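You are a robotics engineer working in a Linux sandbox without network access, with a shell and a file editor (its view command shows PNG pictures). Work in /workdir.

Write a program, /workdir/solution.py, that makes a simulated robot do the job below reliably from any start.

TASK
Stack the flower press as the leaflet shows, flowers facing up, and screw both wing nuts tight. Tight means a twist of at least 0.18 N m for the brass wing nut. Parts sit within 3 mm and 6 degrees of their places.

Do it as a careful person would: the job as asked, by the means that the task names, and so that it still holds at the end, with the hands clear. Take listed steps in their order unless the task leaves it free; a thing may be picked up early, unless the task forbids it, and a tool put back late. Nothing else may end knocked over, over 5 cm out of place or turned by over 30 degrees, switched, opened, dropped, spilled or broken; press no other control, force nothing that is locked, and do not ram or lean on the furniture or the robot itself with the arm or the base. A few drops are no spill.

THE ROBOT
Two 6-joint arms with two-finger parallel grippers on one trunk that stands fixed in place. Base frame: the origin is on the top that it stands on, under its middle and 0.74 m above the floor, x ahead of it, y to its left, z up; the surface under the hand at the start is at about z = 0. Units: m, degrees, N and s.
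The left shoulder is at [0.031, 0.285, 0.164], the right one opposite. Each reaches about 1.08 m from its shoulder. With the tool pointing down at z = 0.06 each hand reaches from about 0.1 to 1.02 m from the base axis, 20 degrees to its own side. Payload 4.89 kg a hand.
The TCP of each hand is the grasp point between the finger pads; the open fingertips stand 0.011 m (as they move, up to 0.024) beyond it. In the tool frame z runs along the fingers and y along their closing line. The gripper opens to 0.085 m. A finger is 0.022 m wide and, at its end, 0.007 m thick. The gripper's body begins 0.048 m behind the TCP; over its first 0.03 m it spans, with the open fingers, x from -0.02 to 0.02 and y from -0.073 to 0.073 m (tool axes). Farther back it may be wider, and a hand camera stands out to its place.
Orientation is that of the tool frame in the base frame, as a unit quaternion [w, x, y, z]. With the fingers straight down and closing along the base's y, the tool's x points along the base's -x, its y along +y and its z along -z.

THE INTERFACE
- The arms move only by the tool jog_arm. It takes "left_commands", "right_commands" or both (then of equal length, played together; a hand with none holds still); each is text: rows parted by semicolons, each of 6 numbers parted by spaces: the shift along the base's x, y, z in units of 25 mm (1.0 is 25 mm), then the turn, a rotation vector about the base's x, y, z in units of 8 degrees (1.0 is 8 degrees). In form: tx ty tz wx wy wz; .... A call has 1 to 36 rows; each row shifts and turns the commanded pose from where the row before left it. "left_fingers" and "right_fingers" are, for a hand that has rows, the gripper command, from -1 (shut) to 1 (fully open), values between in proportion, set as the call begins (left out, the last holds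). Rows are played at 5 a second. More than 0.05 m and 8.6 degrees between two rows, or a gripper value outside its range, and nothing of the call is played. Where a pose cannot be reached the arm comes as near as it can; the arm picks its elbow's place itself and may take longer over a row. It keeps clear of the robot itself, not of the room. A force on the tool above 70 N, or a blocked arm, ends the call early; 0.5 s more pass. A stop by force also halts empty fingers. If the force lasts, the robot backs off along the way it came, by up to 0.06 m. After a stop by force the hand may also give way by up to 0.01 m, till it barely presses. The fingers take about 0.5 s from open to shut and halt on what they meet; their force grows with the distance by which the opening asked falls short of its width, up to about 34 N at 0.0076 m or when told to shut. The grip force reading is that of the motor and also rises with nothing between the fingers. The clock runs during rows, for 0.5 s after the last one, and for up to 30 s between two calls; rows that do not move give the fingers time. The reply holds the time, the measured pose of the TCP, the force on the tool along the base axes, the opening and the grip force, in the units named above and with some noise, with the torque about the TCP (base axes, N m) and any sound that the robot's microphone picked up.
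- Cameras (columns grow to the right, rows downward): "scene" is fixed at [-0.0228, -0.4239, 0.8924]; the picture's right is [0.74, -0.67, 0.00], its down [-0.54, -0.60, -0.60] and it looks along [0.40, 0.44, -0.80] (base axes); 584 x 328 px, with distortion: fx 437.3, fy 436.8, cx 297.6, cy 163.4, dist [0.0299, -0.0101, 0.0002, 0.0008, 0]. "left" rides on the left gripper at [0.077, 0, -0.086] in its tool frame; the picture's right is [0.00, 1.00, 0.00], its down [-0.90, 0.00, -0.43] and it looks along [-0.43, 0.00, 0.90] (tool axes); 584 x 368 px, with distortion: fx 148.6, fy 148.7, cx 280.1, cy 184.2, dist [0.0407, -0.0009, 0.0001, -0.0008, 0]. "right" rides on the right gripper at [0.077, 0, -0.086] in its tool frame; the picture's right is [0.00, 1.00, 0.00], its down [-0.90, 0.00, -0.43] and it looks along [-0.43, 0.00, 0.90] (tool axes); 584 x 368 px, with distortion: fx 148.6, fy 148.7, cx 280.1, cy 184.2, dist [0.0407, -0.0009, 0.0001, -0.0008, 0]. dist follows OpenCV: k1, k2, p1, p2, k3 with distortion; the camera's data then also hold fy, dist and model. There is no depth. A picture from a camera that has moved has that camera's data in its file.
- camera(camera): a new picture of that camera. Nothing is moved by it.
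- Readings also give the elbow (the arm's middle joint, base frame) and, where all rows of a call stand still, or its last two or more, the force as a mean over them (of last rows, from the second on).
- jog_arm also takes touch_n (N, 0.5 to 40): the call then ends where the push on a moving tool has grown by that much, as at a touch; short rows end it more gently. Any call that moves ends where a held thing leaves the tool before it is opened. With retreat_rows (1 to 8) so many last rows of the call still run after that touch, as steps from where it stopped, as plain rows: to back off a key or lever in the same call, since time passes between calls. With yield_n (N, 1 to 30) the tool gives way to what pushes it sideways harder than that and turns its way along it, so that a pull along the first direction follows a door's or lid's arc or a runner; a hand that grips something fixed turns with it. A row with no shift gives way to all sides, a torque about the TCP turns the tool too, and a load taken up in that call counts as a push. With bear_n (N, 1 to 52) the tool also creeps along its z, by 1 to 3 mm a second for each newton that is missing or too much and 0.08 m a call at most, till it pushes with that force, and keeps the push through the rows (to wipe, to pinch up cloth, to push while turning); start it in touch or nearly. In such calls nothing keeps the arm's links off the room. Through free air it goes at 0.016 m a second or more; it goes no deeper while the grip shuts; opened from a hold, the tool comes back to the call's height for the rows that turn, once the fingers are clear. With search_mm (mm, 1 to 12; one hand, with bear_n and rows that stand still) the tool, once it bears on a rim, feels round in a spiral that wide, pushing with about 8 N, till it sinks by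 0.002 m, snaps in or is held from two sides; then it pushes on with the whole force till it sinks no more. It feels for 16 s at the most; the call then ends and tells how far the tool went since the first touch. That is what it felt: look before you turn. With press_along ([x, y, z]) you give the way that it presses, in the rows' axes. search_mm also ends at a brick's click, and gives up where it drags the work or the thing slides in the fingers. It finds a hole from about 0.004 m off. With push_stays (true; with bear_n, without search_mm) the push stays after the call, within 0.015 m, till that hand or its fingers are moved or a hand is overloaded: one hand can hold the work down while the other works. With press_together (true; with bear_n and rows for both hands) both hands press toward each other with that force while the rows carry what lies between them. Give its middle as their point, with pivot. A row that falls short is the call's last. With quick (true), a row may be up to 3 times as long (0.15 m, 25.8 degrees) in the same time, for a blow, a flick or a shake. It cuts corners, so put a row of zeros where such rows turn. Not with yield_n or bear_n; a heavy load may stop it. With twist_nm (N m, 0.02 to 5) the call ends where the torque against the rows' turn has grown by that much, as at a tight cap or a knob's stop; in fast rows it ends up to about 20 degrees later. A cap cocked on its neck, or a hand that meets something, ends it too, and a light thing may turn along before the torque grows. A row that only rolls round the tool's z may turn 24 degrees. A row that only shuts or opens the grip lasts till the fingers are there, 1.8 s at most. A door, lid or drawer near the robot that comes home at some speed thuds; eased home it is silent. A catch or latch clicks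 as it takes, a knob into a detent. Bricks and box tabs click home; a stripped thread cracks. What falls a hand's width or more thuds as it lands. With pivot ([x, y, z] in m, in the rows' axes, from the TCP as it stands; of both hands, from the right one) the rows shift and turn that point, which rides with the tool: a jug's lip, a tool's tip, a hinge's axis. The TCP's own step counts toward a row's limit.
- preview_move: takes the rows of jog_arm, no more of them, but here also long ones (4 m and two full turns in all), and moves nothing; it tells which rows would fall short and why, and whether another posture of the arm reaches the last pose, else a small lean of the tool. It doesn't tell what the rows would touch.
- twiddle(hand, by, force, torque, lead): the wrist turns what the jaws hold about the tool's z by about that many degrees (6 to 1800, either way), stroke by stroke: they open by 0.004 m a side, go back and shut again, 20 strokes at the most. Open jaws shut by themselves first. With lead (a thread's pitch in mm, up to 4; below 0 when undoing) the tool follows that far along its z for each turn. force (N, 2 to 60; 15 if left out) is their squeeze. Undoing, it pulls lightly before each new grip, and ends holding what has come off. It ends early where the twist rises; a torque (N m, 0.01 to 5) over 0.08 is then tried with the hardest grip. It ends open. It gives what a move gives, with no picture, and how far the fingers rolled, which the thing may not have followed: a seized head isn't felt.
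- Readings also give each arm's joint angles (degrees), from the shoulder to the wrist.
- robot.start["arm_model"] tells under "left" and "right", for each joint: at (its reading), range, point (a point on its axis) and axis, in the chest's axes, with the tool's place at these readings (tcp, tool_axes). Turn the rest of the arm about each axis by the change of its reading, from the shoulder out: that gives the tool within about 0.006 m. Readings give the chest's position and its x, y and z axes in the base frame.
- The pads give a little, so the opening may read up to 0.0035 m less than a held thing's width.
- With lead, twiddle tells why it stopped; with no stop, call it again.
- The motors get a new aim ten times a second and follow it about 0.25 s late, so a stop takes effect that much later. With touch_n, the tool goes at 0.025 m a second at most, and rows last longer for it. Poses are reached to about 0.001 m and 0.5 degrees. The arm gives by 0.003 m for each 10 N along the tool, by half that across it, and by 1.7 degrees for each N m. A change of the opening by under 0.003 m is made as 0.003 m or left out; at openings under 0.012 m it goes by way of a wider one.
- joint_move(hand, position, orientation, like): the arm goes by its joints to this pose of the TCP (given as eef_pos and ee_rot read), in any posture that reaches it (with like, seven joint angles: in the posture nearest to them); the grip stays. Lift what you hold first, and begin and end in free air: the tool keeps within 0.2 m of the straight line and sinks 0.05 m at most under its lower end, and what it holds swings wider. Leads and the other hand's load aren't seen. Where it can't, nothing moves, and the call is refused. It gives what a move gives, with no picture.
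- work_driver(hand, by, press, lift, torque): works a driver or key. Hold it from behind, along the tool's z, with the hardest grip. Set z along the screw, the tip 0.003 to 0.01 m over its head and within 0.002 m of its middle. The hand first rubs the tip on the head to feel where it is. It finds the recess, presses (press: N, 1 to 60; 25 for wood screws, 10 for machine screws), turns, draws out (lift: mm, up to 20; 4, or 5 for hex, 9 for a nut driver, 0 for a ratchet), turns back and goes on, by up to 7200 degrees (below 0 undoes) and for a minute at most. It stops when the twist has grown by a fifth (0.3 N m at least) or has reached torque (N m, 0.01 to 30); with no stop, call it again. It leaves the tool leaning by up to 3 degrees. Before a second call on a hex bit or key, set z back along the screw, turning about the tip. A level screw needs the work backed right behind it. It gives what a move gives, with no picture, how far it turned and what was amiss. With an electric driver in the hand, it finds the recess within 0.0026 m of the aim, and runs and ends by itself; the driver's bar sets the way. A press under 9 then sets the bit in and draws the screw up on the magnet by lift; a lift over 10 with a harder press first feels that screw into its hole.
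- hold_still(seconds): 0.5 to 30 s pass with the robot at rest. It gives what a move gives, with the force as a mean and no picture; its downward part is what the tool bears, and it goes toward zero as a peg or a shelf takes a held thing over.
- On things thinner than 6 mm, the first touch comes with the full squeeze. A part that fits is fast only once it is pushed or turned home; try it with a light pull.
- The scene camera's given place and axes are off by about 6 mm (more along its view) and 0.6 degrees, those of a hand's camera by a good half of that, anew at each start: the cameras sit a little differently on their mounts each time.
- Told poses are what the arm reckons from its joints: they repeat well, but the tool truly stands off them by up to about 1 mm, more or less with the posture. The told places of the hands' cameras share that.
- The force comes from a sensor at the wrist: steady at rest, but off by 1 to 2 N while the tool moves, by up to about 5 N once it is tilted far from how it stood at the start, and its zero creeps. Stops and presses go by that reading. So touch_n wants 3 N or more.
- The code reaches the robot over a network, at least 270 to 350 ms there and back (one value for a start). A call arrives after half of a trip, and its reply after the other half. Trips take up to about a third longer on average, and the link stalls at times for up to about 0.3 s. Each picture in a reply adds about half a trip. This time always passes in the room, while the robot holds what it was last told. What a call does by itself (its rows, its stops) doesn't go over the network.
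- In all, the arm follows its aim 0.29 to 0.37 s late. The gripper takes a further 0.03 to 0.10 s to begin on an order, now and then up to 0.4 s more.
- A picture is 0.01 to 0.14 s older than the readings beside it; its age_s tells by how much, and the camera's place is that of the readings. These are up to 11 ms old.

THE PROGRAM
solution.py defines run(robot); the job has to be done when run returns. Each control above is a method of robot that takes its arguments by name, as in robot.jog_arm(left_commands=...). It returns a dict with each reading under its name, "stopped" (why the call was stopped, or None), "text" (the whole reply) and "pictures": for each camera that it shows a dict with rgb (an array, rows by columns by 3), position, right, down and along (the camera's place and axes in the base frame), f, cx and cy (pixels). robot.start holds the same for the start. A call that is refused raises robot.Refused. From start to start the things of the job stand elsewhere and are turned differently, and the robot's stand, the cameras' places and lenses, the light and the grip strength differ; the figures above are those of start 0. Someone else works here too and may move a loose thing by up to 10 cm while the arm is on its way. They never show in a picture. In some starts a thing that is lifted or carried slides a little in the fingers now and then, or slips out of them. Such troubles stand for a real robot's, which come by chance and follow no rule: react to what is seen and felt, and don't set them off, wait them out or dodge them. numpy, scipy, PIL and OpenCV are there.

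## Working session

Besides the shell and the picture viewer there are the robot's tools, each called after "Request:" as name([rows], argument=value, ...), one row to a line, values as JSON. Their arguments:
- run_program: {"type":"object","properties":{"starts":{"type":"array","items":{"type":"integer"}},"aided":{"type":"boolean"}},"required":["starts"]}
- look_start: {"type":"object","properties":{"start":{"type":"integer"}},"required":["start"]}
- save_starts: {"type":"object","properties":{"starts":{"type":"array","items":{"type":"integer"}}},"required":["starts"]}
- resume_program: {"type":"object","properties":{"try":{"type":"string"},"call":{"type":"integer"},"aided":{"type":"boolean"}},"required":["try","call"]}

Start 0 reads:
clock: 0.0
left_eef_pos: [0.5301, 0.1834, 0.2526]
left_ee_rot: [-0.001, 0.0, 1.0, 0.001]
left_force: [0.0, 0.0, 0.0]
left_torque: [0.0, 0.0, 0.0]
left_grip_width: 0.0851
left_grasp_force: 0.2
left_joint angles: [12.0, 3.8, 0.0, 99.9, 103.7, 90.0, 11.9]
left_elbow: [0.0861, 0.4069, 0.5879]
right_eef_pos: [0.4733, -0.3017, 0.3578]
right_ee_rot: [0.0, 0.0, 1.0, 0.0]
right_force: [0.0, 0.0, 0.0]
right_torque: [0.0, 0.0, 0.0]
right_grip_width: 0.0851
right_grasp_force: 0.1
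right_joint angles: [-2.2, -11.2, 0.0, 98.5, 87.2, 90.0, -2.2]
right_elbow: [-0.023, -0.4099, 0.581]
chest position: [-0.0001, 0.0, 0.164]
chest axes: [[1.0, 0.0, 0.0], [0.0, 1.0, 0.0], [0.0, 0.0, 1.0]]
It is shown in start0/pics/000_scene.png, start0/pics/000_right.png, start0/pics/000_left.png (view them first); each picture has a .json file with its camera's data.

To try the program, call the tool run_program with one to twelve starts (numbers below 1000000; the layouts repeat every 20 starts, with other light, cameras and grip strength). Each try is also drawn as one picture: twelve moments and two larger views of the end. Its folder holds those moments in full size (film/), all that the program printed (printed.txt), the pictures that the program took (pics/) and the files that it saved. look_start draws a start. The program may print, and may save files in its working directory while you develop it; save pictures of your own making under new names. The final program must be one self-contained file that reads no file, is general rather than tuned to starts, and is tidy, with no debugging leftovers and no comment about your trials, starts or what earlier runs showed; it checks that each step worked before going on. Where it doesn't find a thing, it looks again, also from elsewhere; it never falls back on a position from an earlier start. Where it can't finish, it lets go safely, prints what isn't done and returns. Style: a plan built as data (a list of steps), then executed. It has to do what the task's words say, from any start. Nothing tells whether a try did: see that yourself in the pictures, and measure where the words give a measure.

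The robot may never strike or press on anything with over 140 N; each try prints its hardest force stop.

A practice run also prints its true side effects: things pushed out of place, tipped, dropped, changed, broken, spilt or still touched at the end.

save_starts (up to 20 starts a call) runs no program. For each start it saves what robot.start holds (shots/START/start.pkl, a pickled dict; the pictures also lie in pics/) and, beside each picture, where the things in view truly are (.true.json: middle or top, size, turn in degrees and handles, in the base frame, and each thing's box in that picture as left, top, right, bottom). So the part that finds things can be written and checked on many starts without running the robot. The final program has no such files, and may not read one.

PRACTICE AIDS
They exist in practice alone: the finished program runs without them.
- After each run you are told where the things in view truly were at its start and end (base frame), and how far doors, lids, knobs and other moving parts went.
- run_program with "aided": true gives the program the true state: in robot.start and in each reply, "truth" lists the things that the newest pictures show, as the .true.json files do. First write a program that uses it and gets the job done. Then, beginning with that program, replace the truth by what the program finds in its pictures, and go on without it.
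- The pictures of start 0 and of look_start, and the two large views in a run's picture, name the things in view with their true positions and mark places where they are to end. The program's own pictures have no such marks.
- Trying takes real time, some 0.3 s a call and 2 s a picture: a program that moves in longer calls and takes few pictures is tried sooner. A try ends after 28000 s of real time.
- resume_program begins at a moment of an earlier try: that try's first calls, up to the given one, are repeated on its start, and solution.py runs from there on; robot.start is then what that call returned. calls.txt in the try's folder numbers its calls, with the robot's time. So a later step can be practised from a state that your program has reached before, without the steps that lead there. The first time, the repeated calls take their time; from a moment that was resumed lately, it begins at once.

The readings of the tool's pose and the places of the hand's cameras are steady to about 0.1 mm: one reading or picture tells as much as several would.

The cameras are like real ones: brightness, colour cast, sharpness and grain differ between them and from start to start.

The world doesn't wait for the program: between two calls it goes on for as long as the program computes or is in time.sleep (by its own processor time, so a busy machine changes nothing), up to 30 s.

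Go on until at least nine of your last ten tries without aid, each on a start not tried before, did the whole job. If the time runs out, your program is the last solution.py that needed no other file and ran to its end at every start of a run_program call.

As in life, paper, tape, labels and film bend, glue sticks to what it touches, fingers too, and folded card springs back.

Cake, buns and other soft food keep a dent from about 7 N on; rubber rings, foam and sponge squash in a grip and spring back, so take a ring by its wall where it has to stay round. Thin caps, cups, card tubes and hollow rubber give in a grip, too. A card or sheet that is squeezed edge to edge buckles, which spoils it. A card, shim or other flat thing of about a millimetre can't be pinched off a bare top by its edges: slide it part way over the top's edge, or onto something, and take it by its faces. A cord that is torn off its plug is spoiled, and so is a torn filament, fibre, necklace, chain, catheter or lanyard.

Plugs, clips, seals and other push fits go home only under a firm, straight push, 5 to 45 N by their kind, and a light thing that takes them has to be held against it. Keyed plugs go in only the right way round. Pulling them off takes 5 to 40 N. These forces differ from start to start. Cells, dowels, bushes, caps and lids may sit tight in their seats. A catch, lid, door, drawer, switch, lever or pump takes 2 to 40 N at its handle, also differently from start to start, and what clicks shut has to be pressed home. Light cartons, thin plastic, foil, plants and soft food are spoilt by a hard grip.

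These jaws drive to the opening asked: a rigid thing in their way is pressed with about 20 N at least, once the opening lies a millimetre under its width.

```bash
cd /workdir; ls -laR . | head -50; cat start0/pics/*.json; nproc; free -g; python3 -c "import cv2, scipy, numpy; print(cv2.__version__, scipy.__version__, numpy.__version__)"
```

```text
.:
total 16
drwxr-xr-x  4 agent agent 4096 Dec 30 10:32 .
drwxr-xr-x 22 root  root  4096 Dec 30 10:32 ..
drwxr-xr-x  2 agent agent 4096 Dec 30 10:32 pics
drwxr-xr-x  3 agent agent 4096 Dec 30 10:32 start0

./pics:
total 8
drwxr-xr-x 2 agent agent 4096 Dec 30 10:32 .
drwxr-xr-x 4 agent agent 4096 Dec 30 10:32 ..

./start0:
total 12
drwxr-xr-x 3 agent agent 4096 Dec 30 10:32 .
drwxr-xr-x 4 agent agent 4096 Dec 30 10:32 ..
drwxr-xr-x 2 agent agent 4096 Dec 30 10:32 pics

./start0/pics:
total 868
drwxr-xr-x 2 agent agent   4096 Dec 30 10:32 .
drwxr-xr-x 3 agent agent   4096 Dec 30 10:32 ..
-rw-r--r-- 1 agent agent    272 Jan  1  1970 000_left.json
-rw-r--r-- 1 agent agent 315046 Jan  1  1970 000_left.png
-rw-r--r-- 1 agent agent    275 Jan  1  1970 000_right.json
-rw-r--r-- 1 agent agent 269260 Jan  1  1970 000_right.png
-rw-r--r-- 1 agent agent    274 Jan  1  1970 000_scene.json
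-rw-r--r-- 1 agent agent 281134 Jan  1  1970 000_scene.png
{"position": [0.4535, 0.1826, 0.3388], "right": [0.0006, 1.0, -0.0009], "down": [0.903, -0.0002, 0.4297], "along": [0.4297, -0.001, -0.903], "f": 148.6, "cx": 280.1, "cy": 184.2, "fy": 148.7, "dist": [0.0407, -0.0009, 0.0001, -0.0008, 0], "model": "radial", "age_s": 0.13}{"position": [0.3958, -0.3003, 0.4439], "right": [0.0001, 1.0, -0.0011], "down": [0.9029, 0.0004, 0.4298], "along": [0.4298, -0.001, -0.9029], "f": 148.6, "cx": 280.1, "cy": 184.2, "fy": 148.7, "dist": [0.0407, -0.0009, 0.0001, -0.0008, 0], "model": "radial", "age_s": 0.131}{"position": [-0.0228, -0.4239, 0.8924], "right": [0.7436, -0.6686, 0.0], "down": [-0.5358, -0.5959, -0.5982], "along": [0.4, 0.4448, -0.8013], "f": 437.3, "cx": 297.6, "cy": 163.4, "fy": 436.8, "dist": [0.0299, -0.0101, 0.0002, 0.0008, 0], "model": "radial", "age_s": 0.11}2
               total        used        free      shared  buff/cache   available
Mem:               3           0           3           0           0           3
Swap:              0           0           0
4.12.0 1.16.1 2.3.5
```

View /workdir/start0/pics/000_scene.png

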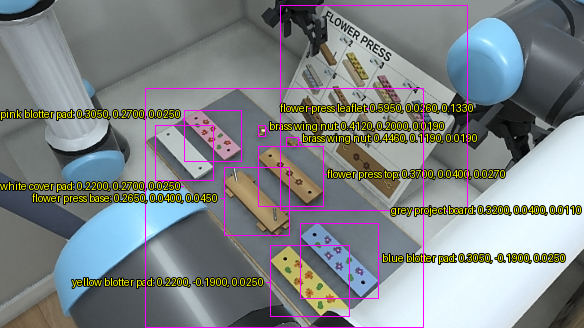

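View /workdir/start0/pics/000_right.png

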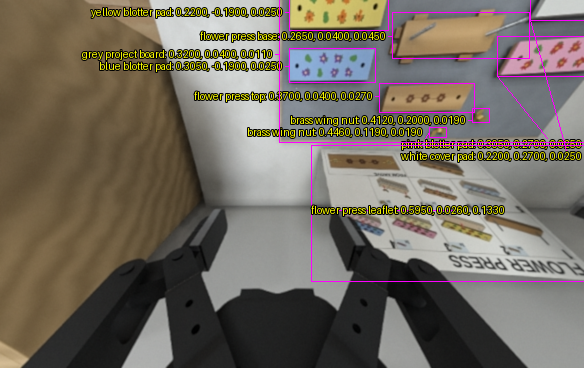

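View /workdir/start0/pics/000_left.png

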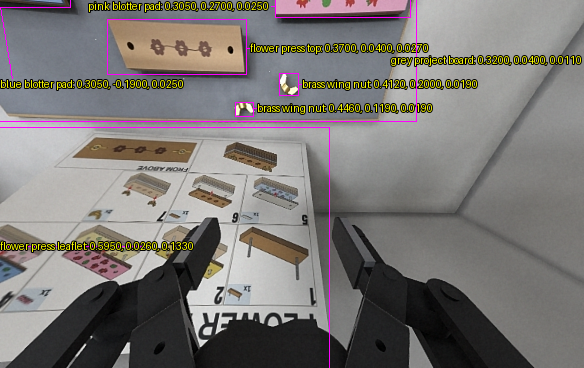

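Request:
save_starts(starts=[0,1,2,3,4,5,6,7,8,9,10,11,12,13,14,15,16,17,18,19])

```text
shots/0: start.pkl, pics/000_scene.true.json, pics/000_right.true.json, pics/000_left.true.json
shots/1: start.pkl, pics/000_scene.true.json, pics/000_right.true.json, pics/000_left.true.json
shots/2: start.pkl, pics/000_scene.true.json, pics/000_right.true.json, pics/000_left.true.json
shots/3: start.pkl, pics/000_scene.true.json, pics/000_right.true.json, pics/000_left.true.json
shots/4: start.pkl, pics/000_scene.true.json, pics/000_right.true.json, pics/000_left.true.json
shots/5: start.pkl, pics/000_scene.true.json, pics/000_right.true.json, pics/000_left.true.json
shots/6: start.pkl, pics/000_scene.true.json, pics/000_right.true.json, pics/000_left.true.json
shots/7: start.pkl, pics/000_scene.true.json, pics/000_right.true.json, pics/000_left.true.json
shots/8: start.pkl, pics/000_scene.true.json, pics/000_right.true.json, pics/000_left.true.json
shots/9: start.pkl, pics/000_scene.true.json, pics/000_right.true.json, pics/000_left.true.json
shots/10: start.pkl, pics/000_scene.true.json, pics/000_right.true.json, pics/000_left.true.json
shots/11: start.pkl, pics/000_scene.true.json, pics/000_right.true.json, pics/000_left.true.json
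shots/12: start.pkl, pics/000_scene.true.json, pics/000_right.true.json, pics/000_left.true.json
shots/13: start.pkl, pics/000_scene.true.json, pics/000_right.true.json, pics/000_left.true.json
shots/14: start.pkl, pics/000_scene.true.json, pics/000_right.true.json, pics/000_left.true.json
shots/15: start.pkl, pics/000_scene.true.json, pics/000_right.true.json, pics/000_left.true.json
shots/16: start.pkl, pics/000_scene.true.json, pics/000_right.true.json, pics/000_left.true.json
shots/17: start.pkl, pics/000_scene.true.json, pics/000_right.true.json, pics/000_left.true.json
shots/18: start.pkl, pics/000_scene.true.json, pics/000_right.true.json, pics/000_left.true.json
shots/19: start.pkl, pics/000_scene.true.json, pics/000_right.true.json, pics/000_left.true.json
```

```bash
cd /workdir; ls -R shots/0; cat shots/0/pics/000_scene.true.json; echo; python3 -c "
import pickle, numpy as np
d=pickle.load(open('shots/0/start.pkl','rb'))
for k,v in d.items():
    if k=='pictures':
        for c,p in v.items(): print(c,{a:(b if a!='rgb' else b.shape) for a,b in p.items()})
    else: print(k, repr(v))
"
```

```text
shots/0:
pics
start.pkl

shots/0/pics:
000_left.json
000_left.png
000_left.true.json
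000_right.json
000_right.png
000_right.true.json
000_scene.json
000_scene.png
000_scene.true.json
{"time_s": 0.0, "things": [{"name": "yellow blotter pad", "centre": [0.22, -0.19, 0.025], "size": [0.18, 0.052, 0.008], "yaw": -90.0, "tilt": 0, "foot_top_z": [0.021, 0.029], "box": [270, 245, 349, 316]}, {"name": "pink blotter pad", "centre": [0.305, 0.27, 0.025], "size": [0.18, 0.052, 0.008], "yaw": -90.0, "tilt": 0, "foot_top_z": [0.021, 0.029], "box": [184, 110, 241, 161]}, {"name": "blue blotter pad", "centre": [0.305, -0.19, 0.025], "size": [0.18, 0.052, 0.008], "yaw": -90.0, "tilt": 0, "foot_top_z": [0.021, 0.029], "box": [300, 223, 378, 298]}, {"name": "white cover pad", "centre": [0.22, 0.27, 0.025], "size": [0.18, 0.052, 0.008], "yaw": -90.0, "tilt": 0, "foot_top_z": [0.021, 0.029], "box": [155, 125, 213, 180]}, {"name": "flower press top", "centre": [0.37, 0.04, 0.027], "size": [0.18, 0.052, 0.012], "yaw": -90.0, "tilt": 0, "foot_top_z": [0.021, 0.033], "box": [258, 146, 323, 206]}, {"name": "brass wing nut", "centre": [0.412, 0.2, 0.019], "size": [0.035, 0.015, 0.019], "yaw": -132.0, "tilt": 90, "foot_top_z": [0.011, 0.026], "box": [258, 125, 265, 136]}, {"name": "brass wing nut", "centre": [0.446, 0.119, 0.019], "size": [0.035, 0.015, 0.019], "yaw": 101.0, "tilt": 90, "foot_top_z": [0.011, 0.026], "box": [286, 137, 298, 146]}, {"name": "flower press leaflet", "centre": [0.595, 0.026, 0.133], "size": [0.42, 0.193, 0.265], "yaw": -92.0, "tilt": 0, "foot_top_z": [0.0, 0.265], "box": [280, 5, 467, 210]}, {"name": "grey project board", "centre": [0.32, 0.04, 0.011], "size": [0.68, 0.3, 0.021], "yaw": -90.0, "tilt": 0, "foot_top_z": [0.0, 0.021], "box": [145, 88, 423, 327]}, {"name": "flower press base", "centre": [0.265, 0.04, 0.045], "size": [0.18, 0.052, 0.068], "yaw":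 -90.0, "tilt": 0, "foot_top_z": [0.011, 0.079], "box": [224, 167, 289, 235]}]}
stopped None
text 'clock: 0.0\nleft_eef_pos: [0.5301, 0.1834, 0.2526]\nleft_ee_rot: [-0.001, 0.0, 1.0, 0.001]\nleft_force: [0.0, 0.0, 0.0]\nleft_torque: [0.0, 0.0, 0.0]\nleft_grip_width: 0.0851\nleft_grasp_force: 0.2\nleft_joint angles: [12.0, 3.8, 0.0, 99.9, 103.7, 90.0, 11.9]\nleft_elbow: [0.0861, 0.4069, 0.5879]\nright_eef_pos: [0.4733, -0.3017, 0.3578]\nright_ee_rot: [0.0, 0.0, 1.0, 0.0]\nright_force: [0.0, 0.0, 0.0]\nright_torque: [0.0, 0.0, 0.0]\nright_grip_width: 0.0851\nright_grasp_force: 0.1\nright_joint angles: [-2.2, -11.2, 0.0, 98.5, 87.2, 90.0, -2.2]\nright_elbow: [-0.023, -0.4099, 0.581]\nchest position: [-0.0001, 0.0, 0.164]\nchest axes: [[1.0, 0.0, 0.0], [0.0, 1.0, 0.0], [0.0, 0.0, 1.0]]'
clock 0.0
left_eef_pos [0.5301, 0.1834, 0.2526]
left_ee_rot [-0.001, 0.0, 1.0, 0.001]
left_force [0.0, 0.0, 0.0]
left_torque [0.0, 0.0, 0.0]
left_grip_width 0.0851
left_grasp_force 0.2
left_joint angles [12.0, 3.8, 0.0, 99.9, 103.7, 90.0, 11.9]
left_elbow [0.0861, 0.4069, 0.5879]
right_eef_pos [0.4733, -0.3017, 0.3578]
right_ee_rot [0.0, 0.0, 1.0, 0.0]
right_force [0.0, 0.0, 0.0]
right_torque [0.0, 0.0, 0.0]
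right_grip_width 0.0851
right_grasp_force 0.1
right_joint angles [-2.2, -11.2, 0.0, 98.5, 87.2, 90.0, -2.2]
right_elbow [-0.023, -0.4099, 0.581]
chest position [-0.0001, 0.0, 0.164]
chest axes [[1.0, 0.0, 0.0], [0.0, 1.0, 0.0], [0.0, 0.0, 1.0]]
scene {'position': array([-0.0228, -0.4239,  0.8924]), 'right': array([ 0.7436, -0.6686,  0.    ]), 'down': array([-0.5358, -0.5959, -0.5982]), 'along': array([ 0.4   ,  0.4448, -0.8013]), 'f': 437.3, 'cx': 297.6, 'cy': 163.4, 'fy': 436.8, 'dist': array([ 0.0299, -0.0101,  0.0002,  0.0008,  0.    ]), 'model': 'radial', 'age_s': 0.11, 'rgb': (328, 584, 3)}
right {'position': array([ 0.3958, -0.3003,  0.4439]), 'right': array([ 1.0e-04,  1.0e+00, -1.1e-03]), 'down': array([9.029e-01, 4.000e-04, 4.298e-01]), 'along': array([ 0.4298, -0.001 , -0.9029]), 'f': 148.6, 'cx': 280.1, 'cy': 184.2, 'fy': 148.7, 'dist': array([ 0.0407, -0.0009,  0.0001, -0.0008,  0.    ]), 'model': 'radial', 'age_s': 0.131, 'rgb': (368, 584, 3)}
left {'position': array([0.4535, 0.1826, 0.3388]), 'right': array([ 6.e-04,  1.e+00, -9.e-04]), 'down': array([ 9.030e-01, -2.000e-04,  4.297e-01]), 'along': array([ 0.4297, -0.001 , -0.903 ]), 'f': 148.6, 'cx': 280.1, 'cy': 184.2, 'fy': 148.7, 'dist': array([ 0.0407, -0.0009,  0.0001, -0.0008,  0.    ]), 'model': 'radial', 'age_s': 0.13, 'rgb': (368, 584, 3)}
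arm_model {'left': {'at': [11.98, 3.85, 0.0, 99.93, 103.7, 90.05, 11.95], 'range': [[-170.0, 170.0], [-95.0, 112.0], [0.0, 0.0], [2.0, 164.0], [-66.0, 273.0], [-170.0, 170.0], [-175.0, 175.0]], 'point': [[0.06, 0.42, 0.0], [0.0313, 0.285, 0.0], [0.0313, 0.285, 0.0], [0.0864, 0.4072, 0.4241], [0.4589, 0.3282, 0.3308], [0.4325, 0.204, 0.3308], [0.5302, 0.1833, 0.2306]], 'axis': [[0.0, 0.0, -1.0], [0.2076, 0.9782, 0.0], [0.0, 0.0, 0.0], [0.2076, 0.9782, 0.0], [-0.2076, -0.9782, 0.0], [0.9782, -0.2076, -0.0012], [0.001, -0.001, 1.0]], 'slides': [False, False, False, False, False, False, False], 'tcp': [0.5301, 0.1834, 0.0886], 'tool_axes': [[-1.0, 0.0006, 0.001], [0.0006, 1.0, 0.001], [-0.001, 0.001, -1.0]]}, 'right': {'at': [-2.2, -11.25, 0.0, 98.48, 87.19, 89.97, -2.18], 'range': [[-170.0, 170.0], [-95.0, 112.0], [0.0, 0.0], [2.0, 164.0], [-66.0, 273.0], [-170.0, 170.0], [-175.0, 175.0]], 'point': [[0.06, -0.42, 0.0], [0.0653, -0.2821, 0.0], [0.0653, -0.2821, 0.0], [-0.0226, -0.4098, 0.4169], [0.3687, -0.4249, 0.4358], [0.3735, -0.298, 0.4358], [0.4734, -0.3017, 0.3358]], 'axis': [[0.0, 0.0, 1.0], [0.0384, 0.9993, 0.0], [0.0, 0.0, 0.0], [0.0384, 0.9993, 0.0], [-0.0384, -0.9993, 0.0], [-0.9993, 0.0384, 0.0006], [-0.0006, 0.0006, -1.0]], 'slides': [False, False, False, False, False, False, False], 'tcp': [0.4733, -0.3017, 0.1937], 'tool_axes': [[-1.0, 0.0004, 0.0006], [0.0004, 1.0, 0.0006], [-0.0006, 0.0006, -1.0]]}}
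```

```bash
cd /workdir; mkdir -p v; python3 -c "
import pickle, numpy as np, cv2
for part in range(2):
    ims=[]
    for s in range(part*10,part*10+10):
        d=pickle.load(open(f'shots/{s}/start.pkl','rb'))
        im=d['pictures']['scene']['rgb'][:,:,::-1].copy()
        print(s,im.shape, d['pictures']['scene']['position'], d['left_eef_pos'], d['right_eef_pos'])
        cv2.putText(im,str(s),(5,25),0,0.8,(0,0,255),2)
        ims.append(im)
    ims+= [np.zeros_like(ims[0])]*2
    cv2.imwrite(f'v/scenes{part}.png',np.vstack([np.hstack(ims[i*3:i*3+3]) for i in range(4)]))
"
```

```text
0 (328, 584, 3) [-0.0228 -0.4239  0.8924] [0.5301, 0.1834, 0.2526] [0.4733, -0.3017, 0.3578]
1 (328, 584, 3) [0.0518 0.0013 1.0931] [0.6191, 0.2303, 0.3231] [0.598, -0.3007, 0.3431]
2 (328, 584, 3) [-0.1269 -0.0448  1.4039] [0.4667, 0.0873, 0.3468] [0.5495, -0.4591, 0.3413]
3 (328, 584, 3) [0.0031 0.0103 1.1068] [0.5371, 0.1615, 0.3419] [0.6006, -0.3397, 0.3459]
4 (328, 584, 3) [0.0624 0.0851 1.1017] [0.6123, 0.147, 0.2771] [0.558, -0.3653, 0.3416]
5 (328, 584, 3) [0.0017 0.016  1.0717] [0.486, 0.2807, 0.3252] [0.5846, -0.2582, 0.3386]
6 (328, 584, 3) [ 0.024  -0.4723  0.8512] [0.5373, 0.1615, 0.3397] [0.4628, -0.3175, 0.2668]
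7 (328, 584, 3) [ 0.0044 -0.6815  0.5155] [0.5427, 0.1426, 0.2667] [0.5, -0.2546, 0.2618]
8 (328, 584, 3) [0.0975 0.2263 1.0387] [0.5441, 0.1365, 0.2996] [0.5088, -0.2361, 0.3185]
9 (328, 584, 3) [-0.0407 -0.0861  1.02  ] [0.5329, 0.1757, 0.3211] [0.4828, -0.2861, 0.3432]
10 (328, 584, 3) [-0.8161 -1.8085  0.8014] [0.6268, -0.0173, 0.2639] [0.5268, -0.4753, 0.3257]
11 (328, 584, 3) [ 0.099  -0.6337  0.6412] [0.5393, 0.1543, 0.3412] [0.5131, -0.227, 0.2903]
12 (328, 584, 3) [ 0.0919 -0.167   1.0746] [0.5639, 0.2172, 0.3418] [0.6809, -0.3474, 0.26]
13 (328, 584, 3) [ 0.071  -0.4751  0.8738] [0.5532, 0.0914, 0.2526] [0.5254, -0.2804, 0.2836]
14 (328, 584, 3) [-0.084  -0.1559  1.0856] [0.5489, 0.1151, 0.3272] [0.5902, -0.4211, 0.3013]
15 (328, 584, 3) [-0.043   0.2044  1.3966] [0.5242, 0.1998, 0.3577] [0.6152, -0.2537, 0.3333]
16 (328, 584, 3) [0.0236 0.0367 1.0811] [0.5506, 0.1074, 0.346] [0.5554, -0.3113, 0.2851]
17 (328, 584, 3) [ 0.0302 -0.0439  1.0268] [0.6177, 0.202, 0.2967] [0.5465, -0.3533, 0.3054]
18 (328, 584, 3) [-0.0154 -0.1389  1.1129] [0.5326, 0.1758, 0.2525] [0.5755, -0.3968, 0.352]
19 (328, 584, 3) [-0.1051 -0.0788  1.3206] [0.5308, 0.1827, 0.3577] [0.5403, -0.1538, 0.3328]
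```

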